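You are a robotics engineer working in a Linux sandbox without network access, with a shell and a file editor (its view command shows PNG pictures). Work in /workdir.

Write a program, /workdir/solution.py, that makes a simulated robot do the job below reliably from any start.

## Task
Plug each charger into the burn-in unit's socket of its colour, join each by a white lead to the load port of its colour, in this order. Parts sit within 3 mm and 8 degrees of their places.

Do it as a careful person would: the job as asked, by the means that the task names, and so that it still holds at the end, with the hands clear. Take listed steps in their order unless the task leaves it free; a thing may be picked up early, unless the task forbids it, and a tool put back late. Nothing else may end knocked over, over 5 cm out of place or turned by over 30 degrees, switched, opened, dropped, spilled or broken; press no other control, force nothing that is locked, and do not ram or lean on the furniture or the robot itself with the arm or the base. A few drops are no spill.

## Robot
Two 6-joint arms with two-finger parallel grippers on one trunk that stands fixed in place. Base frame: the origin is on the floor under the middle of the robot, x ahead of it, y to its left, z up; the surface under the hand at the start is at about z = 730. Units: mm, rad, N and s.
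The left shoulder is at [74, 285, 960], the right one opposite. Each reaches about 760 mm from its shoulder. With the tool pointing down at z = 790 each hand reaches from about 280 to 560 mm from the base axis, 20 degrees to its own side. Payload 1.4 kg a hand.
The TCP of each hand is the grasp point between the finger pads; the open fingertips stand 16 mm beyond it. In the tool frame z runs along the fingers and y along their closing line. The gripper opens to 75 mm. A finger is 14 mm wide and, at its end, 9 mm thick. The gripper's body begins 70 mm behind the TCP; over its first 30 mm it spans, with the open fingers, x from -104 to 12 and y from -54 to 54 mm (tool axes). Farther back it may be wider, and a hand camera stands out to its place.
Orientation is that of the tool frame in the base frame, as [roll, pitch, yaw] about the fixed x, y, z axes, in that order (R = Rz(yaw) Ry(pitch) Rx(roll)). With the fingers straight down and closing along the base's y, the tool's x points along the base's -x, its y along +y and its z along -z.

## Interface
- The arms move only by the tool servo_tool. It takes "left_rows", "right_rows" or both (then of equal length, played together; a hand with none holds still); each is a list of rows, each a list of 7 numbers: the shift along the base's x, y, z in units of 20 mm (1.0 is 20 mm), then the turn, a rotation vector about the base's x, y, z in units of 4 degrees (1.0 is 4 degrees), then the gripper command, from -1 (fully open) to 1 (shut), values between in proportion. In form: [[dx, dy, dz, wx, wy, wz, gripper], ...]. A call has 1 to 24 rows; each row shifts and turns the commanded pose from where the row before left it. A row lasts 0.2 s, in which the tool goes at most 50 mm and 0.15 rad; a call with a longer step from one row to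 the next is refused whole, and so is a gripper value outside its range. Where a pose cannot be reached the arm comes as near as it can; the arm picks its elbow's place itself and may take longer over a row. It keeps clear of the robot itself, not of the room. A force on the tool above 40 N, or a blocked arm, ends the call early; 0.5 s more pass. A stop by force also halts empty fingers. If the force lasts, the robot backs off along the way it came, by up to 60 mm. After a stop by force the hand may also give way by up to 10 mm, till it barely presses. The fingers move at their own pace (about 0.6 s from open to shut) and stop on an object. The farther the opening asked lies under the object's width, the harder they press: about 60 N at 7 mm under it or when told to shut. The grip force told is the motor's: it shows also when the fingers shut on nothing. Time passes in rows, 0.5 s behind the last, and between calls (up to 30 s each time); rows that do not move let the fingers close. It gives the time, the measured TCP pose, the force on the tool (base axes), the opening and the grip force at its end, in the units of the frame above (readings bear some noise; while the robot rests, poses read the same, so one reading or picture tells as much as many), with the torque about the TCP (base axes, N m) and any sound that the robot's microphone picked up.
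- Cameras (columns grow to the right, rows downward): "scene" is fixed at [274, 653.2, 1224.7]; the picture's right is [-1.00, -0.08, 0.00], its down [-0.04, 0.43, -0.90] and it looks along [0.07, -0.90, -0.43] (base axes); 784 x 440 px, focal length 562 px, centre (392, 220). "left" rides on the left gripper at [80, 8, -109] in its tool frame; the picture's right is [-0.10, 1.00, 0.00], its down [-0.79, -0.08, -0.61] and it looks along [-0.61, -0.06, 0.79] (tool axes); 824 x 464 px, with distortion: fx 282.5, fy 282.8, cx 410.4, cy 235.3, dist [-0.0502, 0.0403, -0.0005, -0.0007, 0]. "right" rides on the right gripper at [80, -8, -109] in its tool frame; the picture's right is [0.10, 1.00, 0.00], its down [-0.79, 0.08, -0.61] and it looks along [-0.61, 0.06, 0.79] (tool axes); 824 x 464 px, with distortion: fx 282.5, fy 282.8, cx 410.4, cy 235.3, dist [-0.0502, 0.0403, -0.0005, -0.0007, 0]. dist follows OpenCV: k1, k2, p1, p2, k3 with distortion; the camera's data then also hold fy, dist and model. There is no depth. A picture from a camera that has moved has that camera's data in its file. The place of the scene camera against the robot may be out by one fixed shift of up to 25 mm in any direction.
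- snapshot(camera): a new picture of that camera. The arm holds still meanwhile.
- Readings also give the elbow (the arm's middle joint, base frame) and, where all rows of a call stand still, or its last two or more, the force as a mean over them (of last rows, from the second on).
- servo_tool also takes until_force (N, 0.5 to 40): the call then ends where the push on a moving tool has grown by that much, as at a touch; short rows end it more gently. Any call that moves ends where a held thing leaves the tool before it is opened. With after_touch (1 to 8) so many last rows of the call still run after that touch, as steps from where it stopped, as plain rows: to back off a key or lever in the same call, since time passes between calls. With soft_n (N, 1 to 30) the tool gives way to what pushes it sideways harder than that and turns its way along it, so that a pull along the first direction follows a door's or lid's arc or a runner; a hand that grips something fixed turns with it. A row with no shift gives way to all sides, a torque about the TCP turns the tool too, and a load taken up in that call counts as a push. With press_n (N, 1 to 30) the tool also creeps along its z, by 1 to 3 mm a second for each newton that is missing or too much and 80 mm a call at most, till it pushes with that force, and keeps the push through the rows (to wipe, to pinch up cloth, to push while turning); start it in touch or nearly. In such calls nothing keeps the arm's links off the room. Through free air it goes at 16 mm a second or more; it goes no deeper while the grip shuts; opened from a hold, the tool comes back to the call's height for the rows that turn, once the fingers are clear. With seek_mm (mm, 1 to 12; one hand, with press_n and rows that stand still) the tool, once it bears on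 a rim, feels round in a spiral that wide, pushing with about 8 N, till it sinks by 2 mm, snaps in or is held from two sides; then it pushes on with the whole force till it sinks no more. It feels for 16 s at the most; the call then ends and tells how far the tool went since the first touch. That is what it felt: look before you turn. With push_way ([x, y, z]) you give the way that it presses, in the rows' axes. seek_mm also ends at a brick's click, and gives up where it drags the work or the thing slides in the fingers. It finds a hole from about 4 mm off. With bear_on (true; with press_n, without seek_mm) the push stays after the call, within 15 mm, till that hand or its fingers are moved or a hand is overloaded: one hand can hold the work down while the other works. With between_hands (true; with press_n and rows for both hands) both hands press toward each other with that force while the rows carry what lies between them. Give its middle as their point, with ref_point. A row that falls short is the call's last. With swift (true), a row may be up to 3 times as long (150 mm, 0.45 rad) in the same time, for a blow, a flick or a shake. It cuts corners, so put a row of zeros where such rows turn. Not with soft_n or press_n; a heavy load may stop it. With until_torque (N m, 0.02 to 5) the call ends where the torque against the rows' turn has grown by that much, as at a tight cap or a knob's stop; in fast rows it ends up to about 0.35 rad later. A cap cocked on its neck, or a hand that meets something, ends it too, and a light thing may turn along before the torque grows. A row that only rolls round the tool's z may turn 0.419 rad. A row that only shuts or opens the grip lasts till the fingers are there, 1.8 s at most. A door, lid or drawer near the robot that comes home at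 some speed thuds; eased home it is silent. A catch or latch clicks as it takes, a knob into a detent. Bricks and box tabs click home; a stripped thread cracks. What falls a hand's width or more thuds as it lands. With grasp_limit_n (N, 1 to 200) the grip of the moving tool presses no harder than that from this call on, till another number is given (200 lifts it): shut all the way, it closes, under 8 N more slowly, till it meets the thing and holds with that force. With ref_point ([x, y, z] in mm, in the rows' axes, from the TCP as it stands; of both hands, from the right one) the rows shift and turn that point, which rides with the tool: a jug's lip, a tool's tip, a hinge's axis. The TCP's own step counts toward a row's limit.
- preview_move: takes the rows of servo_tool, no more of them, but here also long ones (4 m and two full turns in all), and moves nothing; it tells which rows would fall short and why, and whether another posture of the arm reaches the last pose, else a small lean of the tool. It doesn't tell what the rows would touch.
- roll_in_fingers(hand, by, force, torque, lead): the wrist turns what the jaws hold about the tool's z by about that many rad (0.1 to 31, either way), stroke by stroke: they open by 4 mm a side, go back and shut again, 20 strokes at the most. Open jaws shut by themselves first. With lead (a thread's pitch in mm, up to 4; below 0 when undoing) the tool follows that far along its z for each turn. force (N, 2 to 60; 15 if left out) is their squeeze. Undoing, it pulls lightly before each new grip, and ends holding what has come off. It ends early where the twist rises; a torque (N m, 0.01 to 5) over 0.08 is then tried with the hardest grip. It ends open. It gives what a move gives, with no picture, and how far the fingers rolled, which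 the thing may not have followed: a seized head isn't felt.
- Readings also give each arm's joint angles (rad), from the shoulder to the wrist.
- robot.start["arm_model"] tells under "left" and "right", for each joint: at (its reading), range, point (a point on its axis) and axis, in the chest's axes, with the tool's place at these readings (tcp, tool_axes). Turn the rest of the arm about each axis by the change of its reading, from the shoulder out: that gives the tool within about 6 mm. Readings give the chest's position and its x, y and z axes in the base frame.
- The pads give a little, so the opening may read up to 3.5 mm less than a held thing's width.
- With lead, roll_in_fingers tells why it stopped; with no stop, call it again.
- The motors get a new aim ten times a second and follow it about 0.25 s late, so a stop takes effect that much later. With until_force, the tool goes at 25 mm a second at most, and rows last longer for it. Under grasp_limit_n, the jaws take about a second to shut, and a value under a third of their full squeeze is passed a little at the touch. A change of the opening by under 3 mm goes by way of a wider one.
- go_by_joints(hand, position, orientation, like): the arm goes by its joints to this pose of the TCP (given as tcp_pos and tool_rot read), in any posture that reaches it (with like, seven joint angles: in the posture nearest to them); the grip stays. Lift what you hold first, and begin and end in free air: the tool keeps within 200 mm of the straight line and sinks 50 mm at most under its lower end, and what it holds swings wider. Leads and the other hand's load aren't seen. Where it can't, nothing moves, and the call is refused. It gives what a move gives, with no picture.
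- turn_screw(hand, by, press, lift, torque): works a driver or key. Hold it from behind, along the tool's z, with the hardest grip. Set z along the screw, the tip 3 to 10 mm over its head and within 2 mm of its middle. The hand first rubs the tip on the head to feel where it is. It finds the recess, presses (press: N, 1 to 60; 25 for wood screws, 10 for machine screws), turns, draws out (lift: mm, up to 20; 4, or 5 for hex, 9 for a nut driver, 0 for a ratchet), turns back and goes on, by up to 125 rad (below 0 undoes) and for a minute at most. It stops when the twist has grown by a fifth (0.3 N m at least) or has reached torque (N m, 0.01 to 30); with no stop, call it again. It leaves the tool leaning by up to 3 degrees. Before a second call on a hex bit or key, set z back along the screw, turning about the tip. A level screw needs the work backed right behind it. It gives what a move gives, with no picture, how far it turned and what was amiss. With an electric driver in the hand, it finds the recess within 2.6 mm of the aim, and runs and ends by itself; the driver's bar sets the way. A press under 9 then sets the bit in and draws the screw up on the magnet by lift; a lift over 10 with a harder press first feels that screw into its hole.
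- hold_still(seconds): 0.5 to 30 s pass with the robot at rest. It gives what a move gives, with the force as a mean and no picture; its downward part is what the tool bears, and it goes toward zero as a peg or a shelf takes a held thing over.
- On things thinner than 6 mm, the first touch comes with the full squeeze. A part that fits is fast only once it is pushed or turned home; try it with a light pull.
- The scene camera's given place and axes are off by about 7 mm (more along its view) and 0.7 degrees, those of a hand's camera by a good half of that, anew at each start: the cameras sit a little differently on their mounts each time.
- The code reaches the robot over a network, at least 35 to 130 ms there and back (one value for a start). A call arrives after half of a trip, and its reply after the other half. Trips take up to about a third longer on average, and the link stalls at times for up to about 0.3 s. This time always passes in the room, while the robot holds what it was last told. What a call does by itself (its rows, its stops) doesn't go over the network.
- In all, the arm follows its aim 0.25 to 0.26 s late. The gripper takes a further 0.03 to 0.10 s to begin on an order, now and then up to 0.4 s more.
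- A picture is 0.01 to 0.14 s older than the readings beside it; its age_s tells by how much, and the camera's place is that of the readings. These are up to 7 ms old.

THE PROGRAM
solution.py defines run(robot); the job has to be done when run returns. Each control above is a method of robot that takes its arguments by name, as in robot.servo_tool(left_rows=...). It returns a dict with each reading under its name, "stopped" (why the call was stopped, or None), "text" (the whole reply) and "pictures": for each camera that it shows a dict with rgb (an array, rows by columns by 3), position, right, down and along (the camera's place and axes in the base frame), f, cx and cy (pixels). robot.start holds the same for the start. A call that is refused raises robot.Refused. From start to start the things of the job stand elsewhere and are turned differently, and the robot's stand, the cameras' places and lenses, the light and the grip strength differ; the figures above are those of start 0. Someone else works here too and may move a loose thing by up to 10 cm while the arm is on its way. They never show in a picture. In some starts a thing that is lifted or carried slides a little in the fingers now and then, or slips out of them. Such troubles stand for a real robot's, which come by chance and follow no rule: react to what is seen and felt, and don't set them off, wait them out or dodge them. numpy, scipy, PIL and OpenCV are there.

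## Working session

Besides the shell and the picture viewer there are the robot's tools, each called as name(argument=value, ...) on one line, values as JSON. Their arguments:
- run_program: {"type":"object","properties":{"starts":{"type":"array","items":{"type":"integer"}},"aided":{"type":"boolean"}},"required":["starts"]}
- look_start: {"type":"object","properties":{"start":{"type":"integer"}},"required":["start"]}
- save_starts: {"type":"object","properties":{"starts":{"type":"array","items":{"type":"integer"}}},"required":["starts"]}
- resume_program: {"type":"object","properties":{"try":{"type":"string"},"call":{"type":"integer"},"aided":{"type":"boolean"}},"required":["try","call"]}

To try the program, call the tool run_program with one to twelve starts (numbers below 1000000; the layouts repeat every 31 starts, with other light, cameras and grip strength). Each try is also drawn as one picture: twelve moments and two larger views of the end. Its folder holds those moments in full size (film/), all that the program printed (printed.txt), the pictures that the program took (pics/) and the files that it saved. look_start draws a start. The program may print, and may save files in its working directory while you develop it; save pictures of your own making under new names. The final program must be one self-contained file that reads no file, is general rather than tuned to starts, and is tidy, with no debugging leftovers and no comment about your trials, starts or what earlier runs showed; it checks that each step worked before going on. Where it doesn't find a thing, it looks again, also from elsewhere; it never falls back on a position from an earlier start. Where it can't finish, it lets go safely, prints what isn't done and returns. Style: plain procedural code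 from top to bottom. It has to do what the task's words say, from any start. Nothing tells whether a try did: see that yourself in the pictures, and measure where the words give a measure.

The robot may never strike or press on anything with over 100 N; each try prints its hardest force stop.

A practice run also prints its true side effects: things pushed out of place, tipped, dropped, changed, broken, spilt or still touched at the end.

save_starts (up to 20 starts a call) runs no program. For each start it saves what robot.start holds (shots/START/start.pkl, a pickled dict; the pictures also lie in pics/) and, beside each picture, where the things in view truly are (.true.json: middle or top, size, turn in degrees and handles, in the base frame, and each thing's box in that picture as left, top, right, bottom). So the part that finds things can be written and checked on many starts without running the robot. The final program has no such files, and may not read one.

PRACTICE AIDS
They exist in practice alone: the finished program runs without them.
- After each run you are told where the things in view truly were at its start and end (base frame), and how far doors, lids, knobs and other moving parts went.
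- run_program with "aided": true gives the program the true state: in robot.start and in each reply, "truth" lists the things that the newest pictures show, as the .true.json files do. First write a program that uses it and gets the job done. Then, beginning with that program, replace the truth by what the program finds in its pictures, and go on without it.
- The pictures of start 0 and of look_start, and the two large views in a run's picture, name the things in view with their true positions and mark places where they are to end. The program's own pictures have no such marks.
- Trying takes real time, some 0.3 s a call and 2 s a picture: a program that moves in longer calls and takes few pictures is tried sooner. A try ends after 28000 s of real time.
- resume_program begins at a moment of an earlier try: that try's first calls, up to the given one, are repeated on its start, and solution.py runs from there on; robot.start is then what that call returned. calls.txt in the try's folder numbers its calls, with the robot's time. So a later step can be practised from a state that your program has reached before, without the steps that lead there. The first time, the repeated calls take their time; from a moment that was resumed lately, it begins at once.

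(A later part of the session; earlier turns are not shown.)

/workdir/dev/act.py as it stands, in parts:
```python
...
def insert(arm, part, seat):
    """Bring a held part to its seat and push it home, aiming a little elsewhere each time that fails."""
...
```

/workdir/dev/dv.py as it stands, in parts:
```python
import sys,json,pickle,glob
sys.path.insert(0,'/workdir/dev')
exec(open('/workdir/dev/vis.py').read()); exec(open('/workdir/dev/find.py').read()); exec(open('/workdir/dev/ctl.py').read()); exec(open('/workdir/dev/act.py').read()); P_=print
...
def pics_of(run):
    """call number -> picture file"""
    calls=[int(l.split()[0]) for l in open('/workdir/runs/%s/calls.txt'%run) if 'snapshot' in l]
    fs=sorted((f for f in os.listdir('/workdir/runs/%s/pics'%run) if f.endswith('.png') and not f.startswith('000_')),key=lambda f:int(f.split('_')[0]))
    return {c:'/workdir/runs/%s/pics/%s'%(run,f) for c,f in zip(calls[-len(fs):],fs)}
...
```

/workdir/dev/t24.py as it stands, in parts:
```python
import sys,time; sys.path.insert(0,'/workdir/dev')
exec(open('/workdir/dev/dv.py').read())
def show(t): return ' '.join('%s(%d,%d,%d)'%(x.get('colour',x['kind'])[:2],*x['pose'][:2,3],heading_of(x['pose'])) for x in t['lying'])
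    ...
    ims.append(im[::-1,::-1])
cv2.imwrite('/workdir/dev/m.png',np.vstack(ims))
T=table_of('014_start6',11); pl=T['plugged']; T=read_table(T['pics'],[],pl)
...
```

```bash
cd /workdir && cat > dev/ev.py <<'E'
import sys,re
def summarize(run,lo=0,hi=99999):
    cur=None; out=[]; n=0
    for l in open('/workdir/runs/%s/out.txt'%run):
        l=l.rstrip(); m=re.match(r'(\d+) ',l)
        if m: n=int(m.group(1))
        if not lo<=n<=hi: continue
        if l.startswith(('PLUG IN','SET ASIDE')):
            l=re.sub(r'\s+',' ',l); l=re.sub(r'\.\d+','',l).replace('overlap','ov').replace('attempt','at').replace('None ','').replace('PLUG IN','P').replace('SET ASIDE','  S')
            out.append('%d %s :'%(n,l))
        elif not out: continue
        elif ' pick U' in l:
            u=float(re.search(r'U([\d.]+)',l).group(1)); q=float(re.search(r' q([\d.]+)',l).group(1)); out[-1]+='u' if u<0.46 else ('x' if q<0.46 else '.')
        elif 'gripped' in l: out[-1]+=' G%s'%l.split()[1]
        elif 'in hand' in l:
            v=re.search(r'-> \[(.*?)\]',l).group(1).split(); out[-1]+=' H%s(%s,%s,%s)'%(re.search(r' q([\d.]+)',l).group(1)[1:],v[0],v[2],v[4])
        elif '  tip U' in l:
            v=re.search(r'\[(.*?)\]',l).group(1).split(); out[-1]+=' %d'%round(float(v[0]))+('s' if 'snap' in l and float(v[0])>-1 else '')+('u' if float(re.search(r'U([\d.]+)',l).group(1))<0.46 else '')
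        elif 'passed its limit' in l: out[-1]+=' !%sN@%d'%(re.search(r'limit at (\d+)',l).group(1),n)
        elif 'STOP' in l and 'changed by as much' not in l: out[-1]+=' STOP@%d'%n
        elif 'seated?' in l and len(out[-1])<200: out[-1]+=' S'+re.search(r' q([\d.]+)',l).group(1)[1:]
        elif l.startswith(('MISSING','END','Trace','STATE')): out.append(l)
    return out
if __name__=='__main__':
    for r in sys.argv[1:]:
        a=r.split(':'); print('==',r); print('\n'.join(summarize(a[0],*map(int,a[1:]))))
E
python dev/ev.py 015_start0 015_start1 015_start2
```

```text
== 015_start0
10   S right charger pink [ -40 -128 -3] [ -65. -158. 0.] [-25 0. 7 0. 160. 0. ] 0 :... G37.3
31 P charger purple [-49 87 4. ] to -104 right ov 0 at 0 :... G37.1 H.84(-0.7,-1.5,-0.2) -6 3 8 11 11 14 16s S.81
65 P charger blue [ -53 -219 2] to 104 right ov 0 at 0 :... G37.0 H.81(0.2,-1.2,-0.1) -4 -1 0 0 -1 0 H.88(-0.1,-3.5,2.9) -6 -1 4 9 10 14s S.84
112 P charger pink [ -64 -157 0] to -208 right ov 0 at 0 :... G37.0 H.91(-0.1,-0.8,-0.6) -4 0 5 10 11 15s S.86
144   S left charger orange [-64 150 -31. ] [-75. 49. 0.] [-25 0. 7 0. 160. 0. ] 0 :... G37.0
168 P charger yellow [-44. -11 23. ] to 208 ov 0 at 0 :
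168   S right charger yellow [-44. -11 23. ] [-60. 168. 0.] [-30 0. 6 0. 140. 0. ] 0 :... G37.3
191 P charger orange [-73 48 0] to 0 right ov 0 at 0 :... G37.1 H.94(-0.6,-1.,-0.3) -6 3 8 10 10 11 13s S.89
225 P charger yellow [-57. 166. 0] to 208 left ov 0 at 1 :... G37.2 H.86(-0.4,-1.3,-0.2) -9 2 7 9 10 10 14s S.92
STATE s1 call 255
261 P wide [-166 -211. -24] to -208 right ov 0 at 0 :... G15.5 H.75(-2.1,-0.7,0.2) -6 -1 -1 3s 4s 4s 4s 4s 4s H.70(-0.8,-0.3,-1.8) -5 -3 0 4s 5s 6s 6s 6s 6s H.75(1.3,2.1,-10.6) -5 0 2 4 6 8s S.81
339 P narrow [-155 -299 -72] to -256 right ov 0 at 0 :..x.. G11.3 H.78(0.4,7.7,2.2) !44N@355 -32 -4 -4 -4 -4 -4 -4 STOP@369 -5 H.80(-0.7,4.3,17.9) !70N@379
387 P narrow [ -91 -283 -22] to -256 right ov 0 at 1 :... G11.7 H.81(-1.,4.,-14.7)
415 P narrow [ -83 -264. -2] to -256 right ov 0 at 2 :
415   S right narrow [ -83 -264. -2] [ -88. -262. 0.] [-18 0. 12 0. 160. 0. ] 0 :... G11.5
443 P narrow [ -86 -260 -0] to -256 right ov 0 at 3 :... G11.7 H.79(1.3,3.,-12.5)
471 P narrow [ -84 -260 -0] to -256 right ov 0 at 4 :... G11.4 H.80(0.7,4.,-14.9)
499 P narrow [ -84 -261 0] to -256 right ov 0 at 5 :
499   S right narrow [ -84 -261 0] [ -89. -260. 0.] [-18 0. 12 0. 160. 0. ] 0 :... G11.3
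527 P narrow [ -85 -258 0] to -256 right ov 0 at 6 :... G11.8 H.82(-0.9,4.4,15.9) !58N@541
555 P narrow [ -80 -265. -5] to -256 right ov 0 at 7 :... G11.7 H.75(-1.6,4.,17.9) !65N@569
583 P narrow [ -72 -260 -3] to -256 right ov 0 at 8 :
583   S right narrow [ -72 -260 -3] [-127. -289. 0.] [-18 0. 12 0. 160. 0. ] 0 :... G11.5
605 P wide [-163 -109. 55] to -104 right ov 0 at 0 :... G15.8 H.96(-0.1,-1.7,-0.1) -7 4 8s S.97
631 P narrow [-106 -143 31] to -152 right ov 0 at 0 :... G11.6 H.75(-0.7,-1.1,0.3) -6 1 2 5s S.81
659 P wide [-156 -23 -9] to 0 right ov 0 at 0 :... G15.6 H.98(0.5,-1.7,-1.3) -7 3 8s S.92
685 P narrow [-155 -74 -63] to -48 right ov 0 at 0 :... G11.4 H.86(-0.2,-1.8,1.7) -5 0 3s 4s S.80
713 P wide [-178 132 20] to 104 right ov 0 at 0 :.... G15.6 H.91(-0.4,-1.8,0.2) -8 3 8s S.97
741 P narrow [-125 53 -44] to 55 right ov 0 at 0 :.... G11.8 H.65(1.9,0.1,-2.6) -7 0 0 4s S.65
771 P wide [-94 256 -5] to 207 left ov 3 at 0 :
771   S left wide [-94 256 -5] [-123. 179. 0.] [-18 0. 11 0. 160. 0. ] 0 :... G15.4
796 P wide [-121 175 -14] to 207 left ov 2 at 1 :...........
832 P wide [-121 175 -16] to 207 left ov 3 at 2 :...........
868 P wide [-121 176 -20] to 207 left ov 7 at 3 :
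868   S right wide [-121 176 -20] [-129. 162. 0.] [-43 0. 10 0. 140. 0. ] 0 :u
885 P wide [-125 176 -17] to 207 left ov 5 at 4 :
885   S right wide [-125 176 -17] [-132. 161. 0.] [-43 0. 10 0. 140. 0. ] 0 :u
902 P wide [-121 175 -18] to 207 left ov 6 at 5 :...........
938 P wide [-120 175 -18] to 207 left ov 4 at 6 :
938   S right wide [-120 175 -18] [-128. 162. 0.] [-43 0. 10 0. 140. 0. ] 0 :u
955 P wide [-121 175. -19] to 207 left ov 7 at 7 :
955   S right wide [-121 175. -19] [-129. 162. 0.] [-43 0. 10 0. 140. 0. ] 0 :u
972 P wide [-121 175 -18. ] to 207 left ov 5 at 8 :........... S.41 S.36 S.00 S.30 S.37 S.36 S.43 S.42 S.00 S.92 S.71 S.76 S.80 S.79 S.83 S.71 S.79
MISSING [('yellow', 'wide'), ('yellow', 'narrow'), ('blue', 'charger'), ('pink', 'narrow')]
STATE s1 call 1042
1046 P narrow [-120 -290 -50] to -256 right ov 0 at 0 :..x G11.7 H.79(-3.5,4.7,13.3) !49N@1061
1068 P narrow [-103 -264. -10] to -256 right ov 0 at 1 :... G11.3 H.85(-0.3,4.9,-17.5)
1096 P narrow [-106 -243 -0. ] to -256 right ov 0 at 2 :
1096   S right narrow [-106 -243 -0. ] [-111. -253. 0.] [-18 0. 12 0. 160. 0. ] 0 :
Traceback (most recent call last):
END 1101 2289.5
== 015_start1
9   S right charger pink [ -48 -135 -23] [ -60. -174. 0.] [-30 0. 6 0. 140. 0. ] 0 :... G37.2
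30 P charger purple [-51 75 11] to -104 right ov 0 at 0 :... G36.8 H.88(-1.3,-1.7,0.) -8 2 4 7 10 11 12 13 15s S.90
68 P charger blue [ -47 -235. 1] to 104 right ov 0 at 0 :... G36.9 H.87(0.,-1.6,-0.2) -6 4 9 11 14 16s S.86
100 P charger pink [ -59 -173 0. ] to -208 right ov 0 at 0 :... G37.1 H.91(-0.2,-1.4,0.2) -8 2 6 9 11 14s S.89
132   S right charger orange [-42 187 -17] [-75. -55. 0.] [-30 0. 6 0. 140. 0. ] 0 :..... G37.0
157 P charger yellow [-73. 7 3] to 208 right ov 0 at 0 :... G37.0 H.85(-1.9,-1.4,-0.2) -11 3 7 9 12 14s S.89
191 P charger orange [-72 -54 1] to 0 right ov 0 at 0 :... G37.0 H.94(-0.3,-1.7,0.3) -10 2 6 9 10 10 14s S.88
STATE s1 call 220
225 P wide [-172 -185 -4] to -207 ov 0 at 0 :
225   S right wide [-172 -185 -4] [-120. -208. 0.] [-18 0. 11 0. 160. 0. ] 0 :... G15.5
246 P wide [-124 -210 -18] to -207 right ov 0 at 1 :... G15.6 H.85(-0.9,-1.5,0.) -6 3 7 9s S.93
274 P narrow [-155. -269 -64] to -256 right ov 0 at 0 :... G11.5 H.84(-2.,3.8,-15.)
296 P narrow [-111 -257 -15] to -256 right ov 0 at 1 :... G11.6 H.72(-3.5,-2.1,-0.6)
324 P narrow [-111. -238 -7] to -256 right ov 0 at 2 :
324   S right narrow [-111. -238 -7] [-116. -255. 0.] [-18 0. 12 0. 160. 0. ] 0 :... G11.5
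352 P narrow [-110 -257 -13] to -256 right ov 0 at 3 :..x G11.9 H.82(-1.4,-1.9,0.2) -6 2 3 6s S.75
380 P wide [-149 -89 -13] to -104 right ov 0 at 0 :... G15.5 H.88(-1.6,-1.5,-0.7) -9 2 7 8s S.89
408 P narrow [-140 -159 -56] to -152 right ov 0 at 0 :... G11.7 H.74(-1.1,-1.4,0.5) -8 -1 -1 0 3s 3s H.90(-2.,4.2,11.1)
447 P narrow [-108 -145 -15] to -152 right ov 0 at 1 :... G11.8 H.85(-0.5,-1.9,-0.2) -9 1 6s S.86
473 P wide [-192 -2. 5] to 0 ov 0 at 0 :
473   S right wide [-192 -2. 5] [-120. 1. 0.] [-13. 0. 10 0. 180. 0. ] 0 :..u G15.5
495 P wide [-121 -2 -21] to 0 right ov 0 at 1 :... G15.6 H.93(-3.5,-1.6,-1.) -9 2 8s S.96
521 P narrow [-178. -62. -79] to -48 ov 0 at 0 :
521   S right narrow [-178. -62. -79] [-120. -48. 0.] [-18 0. 12 0. 160. 0. ] 0 :... G11.7
543 P narrow [-110 -53. -20] to -48 right ov 0 at 1 :... G11.7 H.87(-2.7,-2.,-0.1) -10 2 6s S.77
569 P wide [-135 83 -21] to 104 right ov 0 at 0 :... G15.7 H.95(-2.5,-2.2,0.4) -9 1 3 7 9s S.99
599 P narrow [-146 35 -58] to 55 right ov 0 at 0 :..... G11.6 H.92(-2.5,-1.3,-1.4)
625 P narrow [-113 49 -23] to 55 right ov 0 at 1 :... G11.5 H.88(-0.9,-2.6,0.6) -10 2 3 7s S.82
653 P wide [-165 263 23] to 208 right ov 0 at 0 :... G15.4 H.96(0.4,-2.6,-0.4) -12 3 9 11 10 10 9 10 10 S.95
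692 P narrow [-101 252 77] to 159 right ov 0 at 0 :.x
702 P narrow [-101 252 77] to 159 right ov 0 at 1 :.x
718 P narrow [-101 252 77] to 159 right ov 0 at 2 :
718   S right narrow [-101 252 77] [-102. 129. 0.] [-18 0. 12 0. 160. 0. ] 0 :... G11.6
746 P narrow [-97 130 -22. ] to 159 right ov 0 at 3 :x
760 P narrow [-98. 130 -22. ] to 159 right ov 0 at 4 :x
774 P narrow [-95 129 -7] to 159 right ov 0 at 5 :
774   S right narrow [-95 129 -7] [-115. 161. 0.] [-18 0. 12 0. 160. 0. ] 0 :... G11.5
802 P narrow [-113 162 0] to 159 right ov 0 at 6 :...x G11.6 H.59(3.3,3.,0.2) -10 2 2 2 3 3 3 H.67(3.1,10.2,7.1)
850 P narrow [-110. 158 -8] to 159 right ov 9 at 7 :
850   S right narrow [-110. 158 -8] [-117. 128. 0.] [-43 0. 11 0. 140. 0. ] 0 :.x
868 P narrow [-109 158 -20] to 159 right ov 0 at 8 :
868   S right narrow [-109 158 -20] [-117. 159. 0.] [-18 0. 12 0. 160. 0. ] 0 :x S.44 S.46 S.68 S.00 S.42 S.41 S.48 S.00 S.79 S.73 S.80 S.77 S.81 S.78 S.84 S.20 S.72
MISSING [('yellow', 'narrow')]
STATE s1 call 884
888 P narrow [-110 158 -19] to 159 right ov 0 at 0 :x
916 P narrow [-110 158 -37. ] to 159 right ov 1 at 3 :x
930 P narrow [-110. 158 -7] to 159 right ov 0 at 4 :.x
946 P narrow [-110 158 -37] to 159 right ov 1 at 5 :
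946   S right narrow [-110 158 -37] [-117. 160. 0.] [-18 0. 12 0. 160. 0. ] 0 :x
962 P narrow [-109 158 -7] to 159 right ov 10 at 6 :
962   S right narrow [-109 158 -7] [-117. 130. 0.] [-43 0. 11 0. 140. 0. ] 1 :x
978 P narrow [-109 158 -7] to 159 right ov 9 at 7 :
978   S right narrow [-109 158 -7] [-117. 129. 0.] [-43 0. 11 0. 140. 0. ] 0 :.x
996 P narrow [-104 157 -10. ] to 159 right ov 12 at 8 :.x S.41 S.49 S.69 S.00 S.38 S.46 S.42 S.13 S.78 S.00 S.84 S.79 S.82 S.75 S.82 S.80 S.86 S.00 S.69
MISSING [('yellow', 'narrow')]
END 1013 2074.6
== 015_start2
10   S right charger purple [-65 81. 2] [-51. -53. 0.] [-25 0. 7 0. 160. 0. ] 0 :... G37.1
31 P charger blue [ -38. -217 -9. ] to 104 right ov 0 at 0 :... G37.1 H.80(-1.1,-1.5,0.3) -11 4 10 11 12 16s S.92
63 P charger pink [ -50 -113 22] to -208 right ov 0 at 0 :... G37.0 H.86(-0.8,-1.1,0.6) -9 2 5 8 10 11 13 15s S.90
99 P charger purple [-51 -51 0. ] to -104 right ov 0 at 0 :... G36.8 H.88(-0.1,-1.2,-0.1) -10 3 6 9 11 11 14 15s S.89
135   S left charger orange [-60 177 -21] [-74. 81. 0.] [-25 0. 7 0. 160. 0. ] 0 :... G37.0
160 P charger yellow [-65 19 6] to 208 left ov 0 at 0 :... G37.2 H.87(-2.,-1.5,0.4) -9 2 8 10 10 13s S.96
194 P charger orange [-73 83 0] to 0 right ov 0 at 0 :... G37.3 H.89(-0.6,-1.3,0.2) -11 3 7 10 10 11 13 15s S.94
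STATE s1 call 225
230 P wide [-112 -233 15] to -207 right ov 0 at 0 :... G15.7 H.00(1.3,-1.7,-0.4) -9 3 8 10s S.99
258 P narrow [ -96 -273. -25] to -256 right ov 0 at 0 :... G11.7 H.86(-1.1,5.8,-21.2)
280 P narrow [-117 -295 -32] to -256 right ov 0 at 1 :..x G11.6 H.85(-0.4,5.8,-20.2)
308 P narrow [-111 -262 -17] to -256 right ov 0 at 2 :
308   S right narrow [-111 -262 -17] [-115. -238. 0.] [-18 0. 12 0. 160. 0. ] 0 :... G11.5
336 P narrow [-110 -242 -6] to -256 right ov 0 at 3 :... G11.6 H.61(0.9,5.,7.9) -10 2 2 2 2 H.78(1.2,7.8,8.1)
378 P narrow [-110 -269 -14] to -256 right ov 0 at 4 :... G11.6 H.56(0.2,-1.2,-2.4) -9 2 5 7s S.82
406 P wide [-166. -86 12] to -104 right ov 0 at 0 :... G15.5 H.00(0.5,-1.9,-0.4) -8 4 7 10s S.97
434 P narrow [-128 -158 -47] to -152 right ov 0 at 0 :... G11.9 H.83(1.4,4.6,8.5) -9 0 0 0 0 H.77(0.3,-1.7,-0.5) -7 2 0 1 3 6s S.85
480 P wide [-159 11 13] to 0 right ov 0 at 0 :... G15.4 H.92(1.1,-2.,-0.1) -10 2 2 2 2 H.85(1.1,-2.3,-0.1) -11 4 9 10s S.96
522 P narrow [-118 -59 -40] to -48 right ov 0 at 0 :... G11.6 H.97(-0.8,6.1,-21.1)
544 P narrow [-123 -68 -27] to -48 right ov 0 at 1 :... G11.8 H.95(-0.9,7.8,-24.1)
572 P narrow [-119 -45 -17] to -48 right ov 0 at 2 :
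572   S right narrow [-119 -45 -17] [-124. -61. 0.] [-18 0. 12 0. 160. 0. ] 0 :... G11.6
600 P narrow [-120 -65 -20. ] to -48 right ov 0 at 3 :... G11.6 H.82(-0.5,1.7,-7.7)
628 P narrow [-115 -44 -9] to -48 right ov 0 at 4 :..x G11.4 H.88(-2.3,3.4,-14.1)
656 P narrow [-116 -65 -15] to -48 right ov 0 at 5 :
656   S right narrow [-116 -65 -15] [-120. -40. 0.] [-18 0. 12 0. 160. 0. ] 0 :... G11.9
684 P narrow [-116 -41 -5] to -48 right ov 0 at 6 :... G11.9 H.84(0.1,2.8,-13.)
712 P narrow [-117 -49 -9] to -48 right ov 0 at 7 :... G11.4 H.81(-1.5,7.3,8.1)
740 P narrow [-115 -47 -5] to -48 right ov 0 at 8 :
740   S right narrow [-115 -47 -5] [-121. -48. 0.] [-18 0. 12 0. 160. 0. ] 0 :... G11.8
762 P wide [-153 104 15. ] to 104 right ov 0 at 0 :... G15.7 H.96(-0.1,-1.5,0.1) -10 3 7 9s S.00
790 P narrow [-125 48 -44] to 55 right ov 0 at 0 :... G11.4 H.00(-0.9,1.3,-5.8)
812 P narrow [-99 92 7] to 55 right ov 0 at 1 :... G11.4 H.89(-2.1,1.9,-10.7)
840 P narrow [-108 57 -11] to 55 right ov 0 at 2 :
840   S right narrow [-108 57 -11] [-119. 40. 0.] [-18 0. 12 0. 160. 0. ] 0 :... G11.8
868 P narrow [-113 36 -24] to 55 right ov 0 at 3 :... G11.7 H.96(-1.5,6.8,-23.2)
896 P narrow [-111 61 -11] to 55 right ov 0 at 4 :... G11.4 H.85(1.1,-0.6,-4.1) -10 3 2 3 2 2 2 2 H.97(0.3,4.7,-18.1)
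944 P narrow [-113 42 -19] to 55 right ov 0 at 5 :
944   S right narrow [-113 42 -19] [-115. 67. 0.] [-18 0. 12 0. 160. 0. ] 0 :... G11.8
972 P narrow [-111 66 -7] to 55 right ov 0 at 6 :.... G11.3 H.88(-2.9,1.9,-10.)
1002 P narrow [-113 57. -12] to 55 right ov 0 at 7 :... G11.7 H.88(0.5,-0.5,-3.6) -10 3 3 3 8s S.67
1032 P wide [-142 187 -15] to 208 left ov 0 at 0 :... G15.7 H.98(-0.3,-1.4,-0.3) -6 2 3 8s S.94
1062 P narrow [-148 136 -59] to 159 left ov 5 at 0 :
1062   S right narrow [-148 136 -59] [-103. 157. 0.] [-18 0. 12 0. 160. 0. ] 0 :... G11.5
1085 P narrow [-99 150 -23] to 159 left ov 0 at 1 :.... G11.5 H.92(0.1,-2.,-0.4)
Traceback (most recent call last):
END 1101 2330.2
```

```bash
cd /workdir && python dev/ev.py 015_start4 015_start6
```

```text
== 015_start4
10 P charger yellow [-60 -16 -15] to 208 right ov 0 at 0 :... G37.0 H.85(-0.7,-1.4,-0.4) -19 -19 -18 -14 -1 -1 -1 -1 H.67(-0.7,-1.5,-0.3) -15 !40N@43 -14 !40N@45 -14 -13 -14 -9 -6 -3 -1 -1 -2 H.72(-0.7,-1.5,-0.4) -8 -1 4 8 9 10 11 14s
96 P charger orange [-19 138 -35] to 0 right ov 15 at 2 :..........
128 P charger orange [-19 138 -35] to 0 right ov 14 at 3 :
128   S right charger orange [-19 138 -35] [-50. 0. 0.] [-30 0. 6 0. 140. 0. ] 17 :..........
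174 P charger orange [-19 138 -35] to 0 right ov 15 at 4 :
174   S right charger orange [-19 138 -35] [-50. 0. 0.] [-30 0. 6 0. 140. 0. ] 18 :..........
221 P charger orange [-20. 137 -36] to 0 right ov 16 at 5 :..........
253 P charger orange [-19 138 -35. ] to 0 right ov 14 at 6 :
253   S right charger orange [-19 138 -35. ] [-50. 0. 0.] [-30 0. 6 0. 140. 0. ] 17 :..........
299 P charger orange [-19 137 -36] to 0 right ov 16 at 7 :
299   S right charger orange [-19 137 -36] [-50. 0. 0.] [-30 0. 6 0. 140. 0. ] 17 :..........
346   S right charger orange [-19 137 -36] [-50. 0. 0.] [-30 0. 6 0. 140. 0. ] 17 :..........
392   S right charger orange [-19 137 -36] [-50. 0. 0.] [-30 0. 6 0. 140. 0. ] 17 :..........
437   S right charger orange [-19 138 -35] [-50. 0. 0.] [-30 0. 6 0. 140. 0. ] 17 :...........
485   S right charger orange [-19 137 -36] [-50. 0. 0.] [-30 0. 6 0. 140. 0. ] 17 :..........
530   S right charger orange [-19 138 -34] [-50. 0. 0.] [-30 0. 6 0. 140. 0. ] 16 :..........
576   S right charger orange [-19 138. -35] [-50. 0. 0.] [-30 0. 6 0. 140. 0. ] 17 :..........
622   S right charger orange [-19 137 -36] [-50. 0. 0.] [-30 0. 6 0. 140. 0. ] 17 :..........
667   S right charger orange [-19 137 -36] [-50. 0. 0.] [-30 0. 6 0. 140. 0. ] 17 :..........
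713   S right charger orange [-19 138 -34] [-50. 0. 0.] [-30 0. 6 0. 140. 0. ] 18 :..........
758   S right charger orange [-19 138 -35. ] [-50. 0. 0.] [-30 0. 6 0. 140. 0. ] 17 :...........
805   S right charger orange [-19 138. -35. ] [-50. 0. 0.] [-30 0. 6 0. 140. 0. ] 17 :..........
851   S right charger orange [-19 138 -35] [-50. 0. 0.] [-30 0. 6 0. 140. 0. ] 16 :..........
897   S right charger orange [-19 138 -34] [-50. 0. 0.] [-30 0. 6 0. 140. 0. ] 16 :..........
942   S right charger orange [-19 138 -35] [-50. 0. 0.] [-30 0. 6 0. 140. 0. ] 17 :..........
987   S right charger orange [-19 138. -34] [-50. 0. 0.] [-30 0. 6 0. 140. 0. ] 16 :...........
1035   S right charger orange [-19 137 -35] [-50. 0. 0.] [-30 0. 6 0. 140. 0. ] 17 :..........
1080   S right charger orange [-19 138 -34] [-50. 0. 0.] [-30 0. 6 0. 140. 0. ] 16 :..
Traceback (most recent call last):
END 1101 1592.1
== 015_start6
10 P charger yellow [-54 -6 15] to 208 ov 0 at 0 :
10   S right charger yellow [-54 -6 15] [-139. 169. 0.] [-25 0. 7 0. 160. 0. ] 0 :..... G37.0
38 P charger orange [-68 159 23] to 0 right ov 0 at 0 :... G37.2 H.92(-2.5,-4.9,2.8) -11 -1 3 8 10 10 10 11 11 12 12 13 14 !42N@78 !47N@80 H.60(-1.4,-9.7,6.9) 5 3 -4 -4 -4 -4 -4 H.77(-1.4,-11.2,6.9) -10 1 5 8 8 8 11s 12s 12s 12s 12s !40N@123 !40N@125 H.45(-5.7,-17.4,1.1)
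134 P charger orange [ -71 376 -178] to 0 ov 0 at 1 :
171 P charger yellow [-139 169 0] to 208 left ov 0 at 1 :... G37.2 H.93(-1.3,-2.3,0.8) -11 2 7 9 9 13s 14s S.95
213 P charger orange [ -70 375 -178. ] to 0 ov 38 at 2 :
248 P charger orange [ -71 377 -178] to 0 ov 37 at 3 :
283   S right charger pink [ -38 -131 0] [ -48. -156. 0.] [-25 0. 7 0. 160. 0. ] 0 :... G36.8
310 P charger purple [-57 70 20] to -104 right ov 0 at 0 :... G37.0 H.88(-2.1,-1.7,0.2) -10 3 7 10 11 13 15s S.86
350 P charger blue [ -57. -231. -19] to 104 right ov 0 at 0 :... G36.7 H.83(-0.5,-0.4,-1.4) -11 4 10 10 12 15s S.86
388 P charger pink [ -46 -157 -0] to -208 right ov 0 at 0 :... G37.0 H.87(-0.1,-1.2,-0.2) -10 3 7 10 11 13 15s S.90
STATE s1 call 417
422 P wide [-197 -197 24. ] to -208 right ov 0 at 0 :... G15.4 H.98(-0.4,-2.2,-0.8) -8 2 6 9s S.89
450 P narrow [-164 -266 -72] to -256 right ov 0 at 0 :... G11.4 H.87(-4.2,3.2,-13.8)
472 P narrow [-112 -262 -19] to -256 right ov 0 at 1 :... G11.8 H.60(-4.4,-2.,-0.9)
500 P narrow [-112 -240 -1] to -256 right ov 0 at 2 :
500   S right narrow [-112 -240 -1] [-118. -255. 0.] [-18 0. 12 0. 160. 0. ] 0 :... G11.5
528 P narrow [-113 -260 -13] to -256 right ov 0 at 3 :..x G11.8 H.89(-2.2,-1.7,-0.7) -7 2 3 5s S.80
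556 P wide [-141. -115 2] to -104 right ov 0 at 0 :... G15.5 H.92(0.2,-1.8,-0.1) -10 3 7 9s S.92
584 P narrow [-129 -166 -46] to -152 right ov 0 at 0 :... G11.5 H.76(0.2,2.2,-11.)
606 P narrow [-113 -148 -10] to -152 right ov 0 at 1 :... G11.8 H.94(-2.9,-1.1,-0.7)
634 P narrow [-115 -177 -20] to -152 right ov 0 at 2 :
634   S right narrow [-115 -177 -20] [-117. -153. 0.] [-18 0. 12 0. 160. 0. ] 0 :... G11.4
662 P narrow [-114 -154 -9] to -152 right ov 0 at 3 :..x G11.5 H.96(-1.1,-2.1,0.3) -10 1 2 4 7s S.85
692 P wide [-160 -13 -12] to 103 right ov 0 at 0 :... G15.5 H.00(-0.2,-2.3,-0.3) -9 3 8s S.91
718 P narrow [-159 -52 -75] to 55 ov 0 at 0 :
718   S right narrow [-159 -52 -75] [-120. 45. 0.] [-18 0. 12 0. 160. 0. ] 0 :... G11.5
740 P narrow [-113 41 -23] to 55 right ov 0 at 1 :.... G11.5 H.83(0.6,-2.3,3.2) -10 2 4 7s S.81
770 P wide [-153 121 4] to 208 left ov 0 at 0 :... G15.7 H.90(-0.3,0.4,-6.6) -7 0 4 8s S.95
800 P narrow [-143 77 -55] to 159 left ov 0 at 0 :..... G11.6 H.90(1.2,-3.9,-1.6) -8 4 5 9 9 9 9 9 S.89 S.00 S.06 S.44 S.44 S.39 S.00 S.39 S.64 S.52 S.60 S.22 S.88 S.75 S.79 S.48 S.64 S.00 S.79 S.00 S.00
MISSING [('orange', 'charger'), ('orange', 'wide'), ('orange', 'narrow')]
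852 P charger orange [-70 379 174] to 0 ov 0 at 0 :
885 P charger orange [ -69 375 -179] to 0 ov 0 at 1 :
920 P charger orange [ -70. 375 -177] to 0 ov 36 at 2 :
965 P charger orange [ -70. 375 -178] to 0 ov 37 at 5 :
1000 P charger orange [-69. 377 177] to 0 ov 32 at 6 :
STATE s1 call 1039 S.00 S.23 S.46 S.44 S.27 S.00 S.35 S.60 S.83 S.19 S.78 S.00 S.86 S.75 S.80 S.58 S.83 S.00 S.00 S.27 S.00 S.74
MISSING [('orange', 'charger'), ('orange', 'wide'), ('orange', 'narrow')]
END 1050 1867.5
```

```bash
cd /workdir && grep -n "in hand" runs/015_start2/out.txt | grep " na" | cut -c1-200 | head -30; grep -n "in hand" runs/015_start0/out.txt | cut -c1-200 | sed -n 9,20p
```

```text
265:533  in hand q0.97 U0.62 2.9 [ 0.2 -0.8  0.6] -> [ -0.8   0.1   6.1   0.  -21.1  -0. ] 11.6 na[509, -163, 777] y0.0 t72 [49.7 -3.4]
277:555  in hand q0.95 U0.64 3.3 [ 0.5 -0.   0.1] -> [ -0.9   0.2   7.8   0.  -24.1  -0. ] 11.8 na[507, -163, 777] y-1.0 t72 [49.4 -6.3]
300:611  in hand q0.82 U0.62 2.7 [-1.   0.   0.3] -> [-0.5  0.   1.7  0.  -7.7 -0. ] 11.6 na[509, -160, 775] y-1.0 t73 [42.1 11.3]
312:639  in hand q0.88 U0.63 3.3 [-0.7 -0.   0.2] -> [ -2.3   0.1   3.4   0.  -14.1  -0. ] 11.4 na[507, -162, 772] y-1.0 t71 [42.1  4.6]
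335:695  in hand q0.84 U0.62 4.3 [ 0.8  0.  -0.2] -> [  0.1   0.1   2.8  -0.  -13.   -0. ] 11.9 na[507, -162, 773] y-1.0 t71 [41.8  5.9]
347:723  in hand q0.81 U0.62 2.9 [-1.2 -0.   0.5] -> [-1.5  0.   7.3 -0.   8.1 -0. ] 11.4 na[508, -161, 774] y-1.0 t70 [45.7 26.4]
384:801  in hand q1.00 U0.63 5.8 [-0.7 -0.   0.5] -> [-0.9  0.   1.3  0.  -5.8 -0. ] 11.4 na[514, -60, 782] y1.0 t72 [50.5 12.3]
396:823  in hand q0.89 U0.64 4.8 [-2.1 -0.2  0.5] -> [ -2.1   0.1   1.9   0.  -10.7  -0. ] 11.4 na[510, -59, 772] y0.0 t71 [40.7  7.6]
419:879  in hand q0.96 U0.65 2.6 [-1.6 -0.   0.8] -> [ -1.5   0.    6.8   0.  -23.2  -0. ] 11.7 na[511, -57, 776] y-1.0 t73 [49.9 -4.9]
431:907  in hand q0.85 U0.63 3.8 [ 0.8 -0.1  0.2] -> [ 1.1  0.  -0.6  0.  -4.1 -0. ] 11.4 na[510, -59, 775] y-2.0 t72 [41.2 14.1]
441:927  in hand q0.97 U0.65 8.3 [ 1.1 -0.6 -4.1] -> [  0.3   0.1   4.7   0.  -18.1  -0. ] 11.4 na[517, -55, 780] y-1.0 t67 [49.6  4.3]
465:985  in hand q0.88 U0.63 4.4 [-1.9 -0.3  0.6] -> [ -2.9   0.2   1.9   0.  -10.   -0. ] 11.3 na[507, -57, 774] y-1.0 t71 [41.5  8.4]
477:1013  in hand q0.88 U0.65 4.0 [-0.2  0.   0. ] -> [ 0.5 -0.  -0.5 -0.  -3.6  0. ] 11.7 na[511, -59, 776] y0.0 t72 [41.2 14.9]
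519:1099  in hand q0.92 U0.58 1.5 [ 0.4 -0.6 -0. ] -> [ 0.1  0.  -2.   0.  -0.4 -0. ] 11.5 na[502, 42, 774] y-2.0 t69 [38.6 19.9]
155:318  in hand q0.75 U0.66 10.9 [-0.8 -0.3 -1.8] -> [  1.3  -0.    2.1   0.  -10.6  -0. ] 15.5  [49.3 11.6]
176:354  in hand q0.78 U0.65 2.7 [-0.1  0.   0. ] -> [ 0.4 -0.   7.7 -0.   2.2  0. ] 11.3  [50.6 21. ]
188:376  in hand q0.80 U0.63 4.6 [0.4 7.7 2.2] -> [-0.7  0.   4.3 -0.  17.9 -0. ] 11.6  [56.7 31. ]
201:398  in hand q0.81 U0.65 4.9 [-1.3  0.  -0.3] -> [ -1.   -0.1   4.    0.  -14.7   0. ] 11.7  [46.2  4.7]
224:454  in hand q0.79 U0.65 6.5 [ 0.4 -0.  -0.2] -> [  1.3  -0.1   3.    0.  -12.5   0. ] 11.7  [46.   7.6]
236:482  in hand q0.80 U0.66 5.8 [-0.   0.  -0.2] -> [  0.7  -0.1   4.    0.  -14.9   0. ] 11.4  [45.9  5.1]
259:538  in hand q0.82 U0.66 5.8 [ 0.9 -0.   0.2] -> [-0.9  0.   4.4 -0.  15.9 -0. ] 11.8  [48.7 35.6]
272:566  in hand q0.75 U0.67 5.5 [ 0.7  0.  -0.3] -> [-1.6  0.   4.  -0.  17.9 -0. ] 11.7  [48.  38.1]
295:616  in hand q0.96 U0.64 6.4 [-1.6 -0.   0.7] -> [-0.1 -0.1 -1.7 -0.  -0.1  0. ] 15.8 wi[460, -222, 776] y2.0 t67 [39.8 21.3]
310:642  in hand q0.75 U0.64 5.5 [-0.6 -0.1  0.2] -> [-0.7 -0.  -1.1  0.   0.3 -0. ] 11.6  [40.8 20.6]
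325:670  in hand q0.98 U0.64 2.8 [-0.1  0.  -0.1] -> [ 0.5  0.  -1.7 -0.  -1.3 -0. ] 15.6 wi[458, -108, 777] y0.0 t71 [41.6 18.1]
340:696  in hand q0.86 U0.63 3.3 [-1.3 -0.4  1.4] -> [-0.2 -0.1 -1.8  0.   1.7  0. ] 11.4 na[507, -157, 772] y0.0 t70 [37.9 19.9]
```

```bash
cd /workdir && cat > dev/pv.py <<'E'
import sys; sys.path.insert(0,'/workdir/dev')
exec(open('/workdir/dev/dv.py').read())
# usage: pv.py mode cols run:call,call ...   mode: full | hand
mode,cols=sys.argv[1],int(sys.argv[2]); ims=[]
for a in sys.argv[3:]:
    run,calls=a.split(':'); P=pics_of(run)
    for c in calls.split(','):
        c=int(c); c=min(P,key=lambda k:abs(k-c)); im=cv2.imread(P[c])
        im=(255*(im/255.)**0.75).astype('u1')
        if mode=='hand': im=cv2.resize(im[110:330,290:530],None,fx=2,fy=2,interpolation=cv2.INTER_CUBIC)
        if mode=='zoom': im=cv2.resize(im[160:290,340:480],None,fx=3.4,fy=3.4,interpolation=cv2.INTER_CUBIC)
        im=im[::-1,::-1].copy(); cv2.putText(im,'%s:%d'%(run[4:],c),(4,14),0,0.5,(0,255,255),1); ims.append(im)
while len(ims)%cols: ims.append(ims[0]*0)
cv2.imwrite('/workdir/dev/m.png',np.vstack([np.hstack(ims[k:k+cols]) for k in range(0,len(ims),cols)]))
E
python dev/pv.py hand 4 015_start2:269,292,348,390,446,534,556,612
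```

```text
(no output)
```

```bash
cd /workdir && python dev/pv.py zoom 4 015_start2:533,555,611,723,1099 015_start0:354,538,398 && cp dev/m.png dev/a.png; python dev/pv.py full 2 015_start2:529,533
```

```text
(no output)
```

View /workdir/dev/a.png

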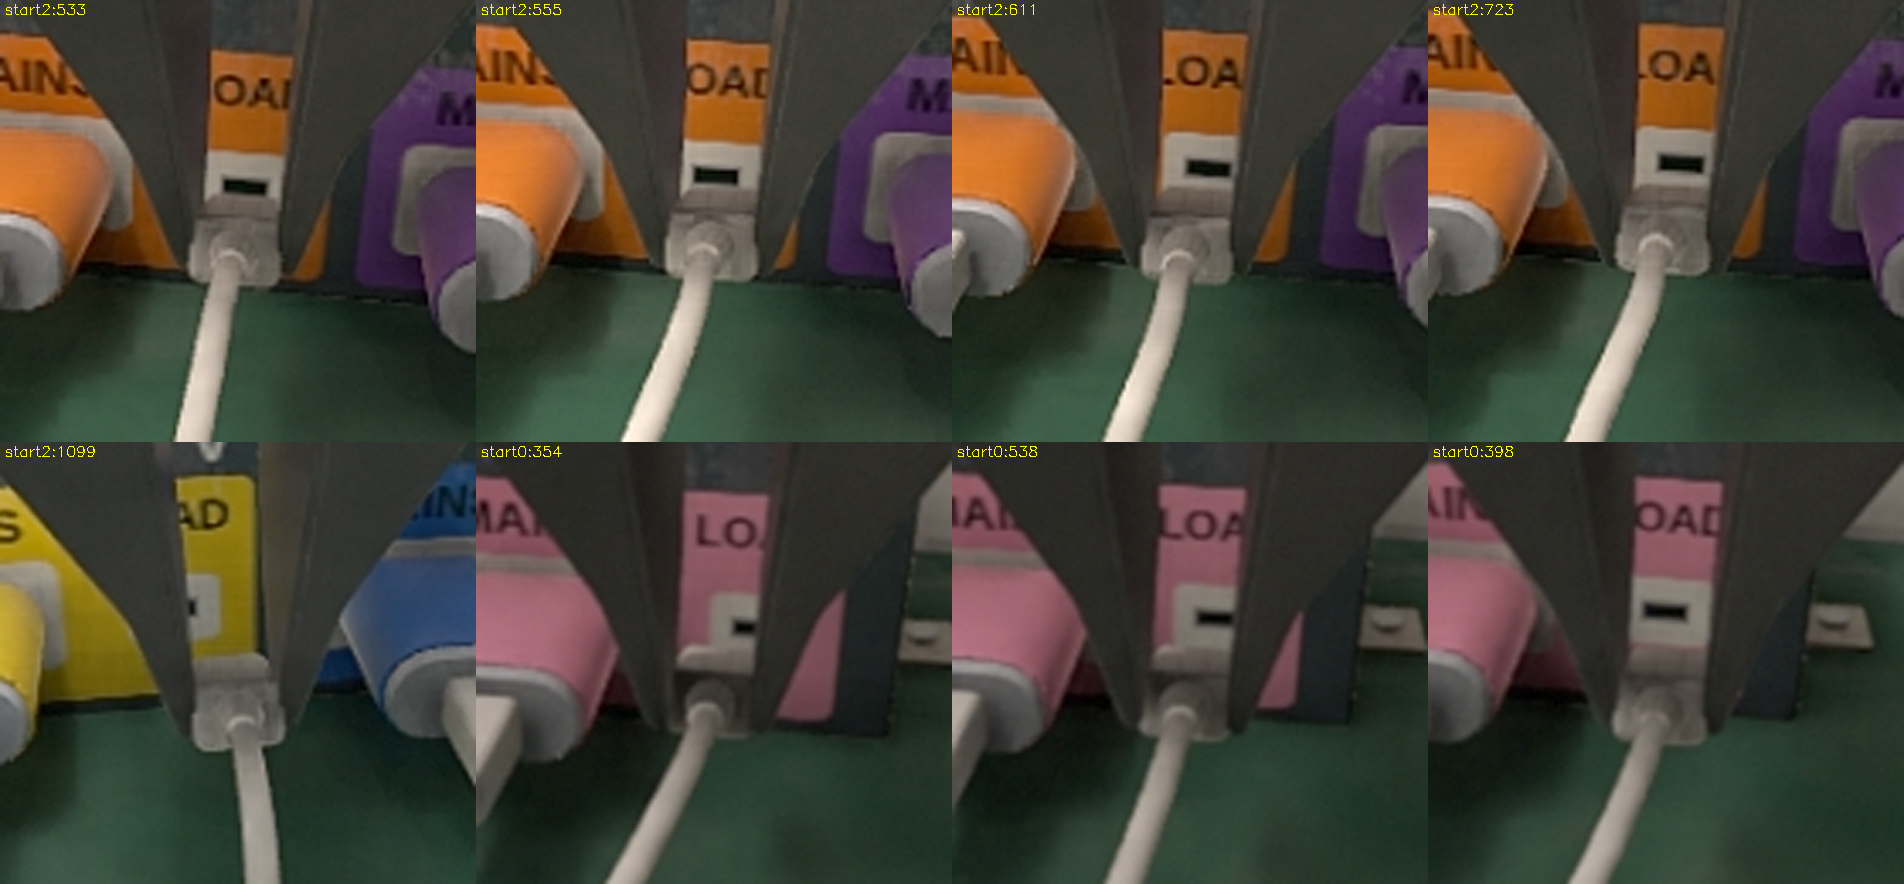

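View /workdir/dev/m.png

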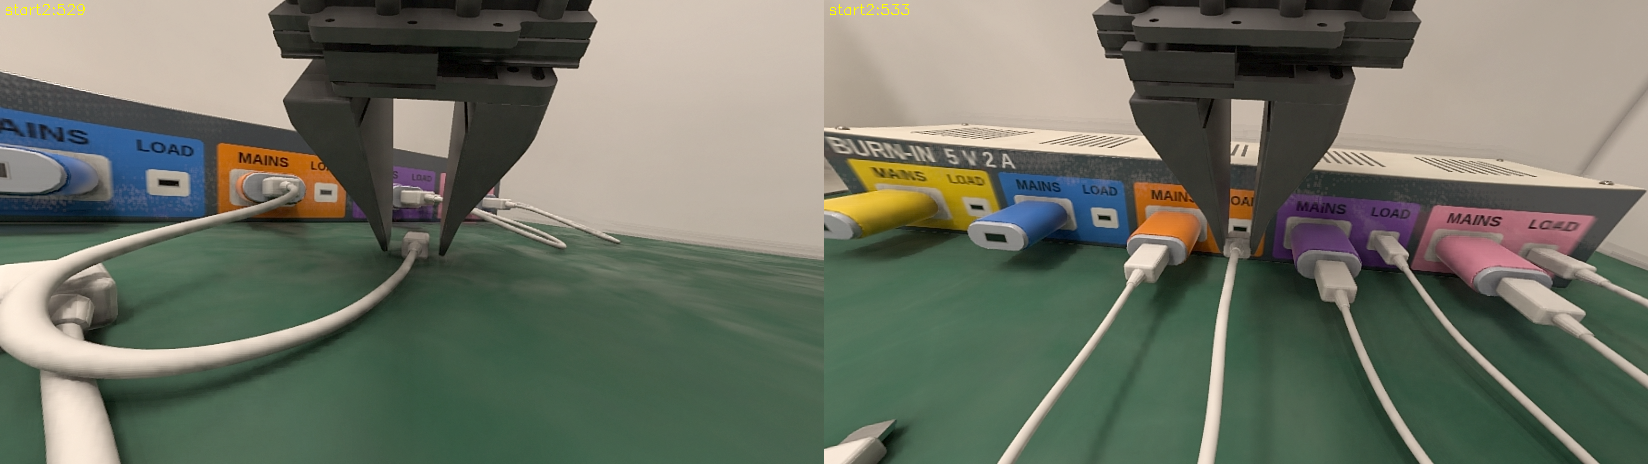

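```bash
cd /workdir && grep -n "table #" runs/015_start4/out.txt | head -6 | cut -c1-200; sed -n 1,32p runs/015_start4/out.txt | cut -c1-170 | tail -24; python dev/pv.py full 2 015_start4:8,10,24,100
```

```text
5:  table #1 ye(-37,169,-7)94 pu(-65,79,0)87 ye(-60,-16,-15)98 pi(-40,-129,-21)98 bl(-52,-198,13)99 wi(-191,197,31)85 na(-170,161,31)94 wi(-198,92,17)95 na(-185,52,18)88 wi(-150,-13,24)88 na(-132,-51,
48:  table #2 or(-19,138,-35)96 pu(-65,79,0)97 pi(-40,-129,-20)97 bl(-52,-199,12)97 wi(-191,196,31)88 na(-169,161,31)97 wi(-198,91,17)90 na(-185,52,17)97 wi(-150,-13,24)96 na(-132,-51,25)96 wi(-196,-8
65:  table #3 or(-19,138,-35)95 pu(-65,79,0)95 pi(-40,-129,-21)97 bl(-52,-198,13)97 wi(-191,196,31)89 na(-170,161,31)99 wi(-198,92,17)92 na(-185,53,17)91 wi(-150,-13,24)96 na(-132,-51,25)95 wi(-196,-8
83:  table #4 or(-19,138,-35)98 pu(-65,79,0)95 pi(-40,-129,-21)98 bl(-52,-199,12)99 wi(-191,196,31)88 na(-170,161,31)95 wi(-198,92,17)95 na(-185,52,17)95 wi(-150,-13,24)97 na(-132,-51,25)95 wi(-197,-8
101:  table #5 or(-20,137,-36)97 pu(-65,79,0)94 pi(-40,-128,-20)96 bl(-52,-199,12)97 wi(-191,196,31)87 na(-170,160,31)96 wi(-198,91,17)91 na(-185,52,18)94 wi(-150,-13,25)97 na(-132,-51,25)94 wi(-196,-
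118:  table #6 or(-19,138,-35)95 pu(-65,79,0)97 pi(-40,-129,-21)97 bl(-52,-198,13)97 wi(-191,197,30)85 na(-169,161,31)98 wi(-198,92,17)94 na(-185,53,17)94 wi(-150,-13,24)94 na(-132,-50,25)95 wi(-196,-
16    STOP right stopped in row 17 (right hand): the force on the tool changed by as much as was asked; the commanded pose now lies on the row's line, as far along as the
17  pick U0.84 1.0 q0.73 [-61.7 -16.5   9.7 -15.8] off [ 0.4  1.5  1.6 -0.1  0.2  0. ] F [-4.6 -1.6  5.3] ye[446, -225, 740] y-16.0 t90
  gripped 37.0 [-0.4 -1.5 -1.6  0. ]
21  in hand q0.85 U0.91 2.7 [-0.4 -0.1  0. ] -> [-0.7 -0.1 -1.4  0.1 -0.4 -0. ] 37.0 ye[449, -10, 776] y-1.0 t71 [42.1 18.4]
23   tip U0.82 2.5 [-18.7   4.1  -2.6   0.    2.6   0.6] F [-9.2  0.6  7.8] ye[472, 0, 756] y0.0 t87 
25   tip U0.91 4.4 [-18.7   5.9  -5.1   0.8   6.6   1.5] F [-27.    0.   22.5] ye[472, 1, 755] y1.0 t83 
27   tip U0.91 0.7 [-18.    6.   -4.5   2.4   6.9   1.7] F [-23.7   4.6  17.9] ye[473, 1, 756] y1.0 t82 
29   tip U0.88 0.8 [-14.5   0.6  -2.7   2.5   6.4   1.7] F [-16.7   4.    5.5] ye[476, -4, 757] y1.0 t83 
31   tip U0.81 2.7 [-1.3  0.3 10.1  2.3 -0.2  1.7] F [-10.8   3.4   0.7] ye[490, -5, 767] y1.0 t89 
33   tip U0.85 2.3 [-1.1 -0.3  7.2  1.4  2.5  1.8] F [-21.4  -0.1   5.7] ye[490, -5, 765] y1.0 t87 
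35   tip U0.84 1.7 [-1.3 -0.6  6.1  1.5  2.2  1.9] F [-22.2   3.3   4.1] ye[490, -6, 764] y1.0 t87 
37   tip U0.84 1.0 [-0.9 -0.9  5.7  1.5  2.5  1.9] F [-27.1   0.5   1.9] ye[490, -6, 764] y1.0 t87 
  search 0.67 0.73 [-1.1 -0.2  1.6  0.1 -1.8 -0. ]
40  in hand q0.67 U0.86 7.7 [-0.7 -1.4 -0.4] -> [-0.7 -0.2 -1.5  0.2 -0.3 -0.1] 37.0 ye[468, -13, 787] y-3.0 t74 [53. 16.]
42   tip U0.85 0.9 [-14.9   1.7  -0.6  -0.2   2.    0.4] F [-13.2  -0.3  19. ] ye[476, -2, 758] y0.0 t88 
43    STOP right stops so far: 1, the hardest at 40 N | stopped in row 16 (right hand): the force on the tool passed its limit at 40 N (the readings are from after the st
44   tip U0.89 1.0 [-14.2   3.8  -3.3  -0.6   5.3   1.3] F [-4.2  1.2  7.3] ye[476, -1, 756] y1.0 t84 
45    STOP right stops so far: 2, the hardest at 40 N | stopped in row 19 (right hand): the force on the tool passed its limit at 40 N (the readings are from after the st
46   tip U0.88 1.2 [-13.8   3.7  -2.4   0.8   4.6   1.3] F [-5.2  0.8  6.8] ye[477, -1, 757] y1.0 t85 
48   tip U0.86 4.6 [-13.    4.3  -1.9   1.8   4.5   1.5] F [-27.2   3.6  28. ] ye[478, 0, 758] y1.0 t85 
50   tip U0.89 6.5 [-13.5  -4.3  -8.3   1.8   5.5   1.1] F [ 1.5  2.  -1.3] ye[477, -9, 752] y1.0 t84 
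52   tip U0.84 1.2 [-9.4 -4.1  6.2  2.5  1.1  0.4] F [ 2.6  1.4 -1. ] ye[482, -8, 764] y0.0 t89 
54   tip U0.81 1.6 [-6.2 -3.6  8.7  2.5  1.2  0.1] F [-0.5 -0.7 -0.6] ye[485, -8, 767] y0.0 t89 
56   tip U0.81 0.4 [-3.  -2.8 10.4  2.7  1.2 -0. ] F [-1.9 -1.7  0. ] ye[488, -7, 768] y0.0 t89 
```

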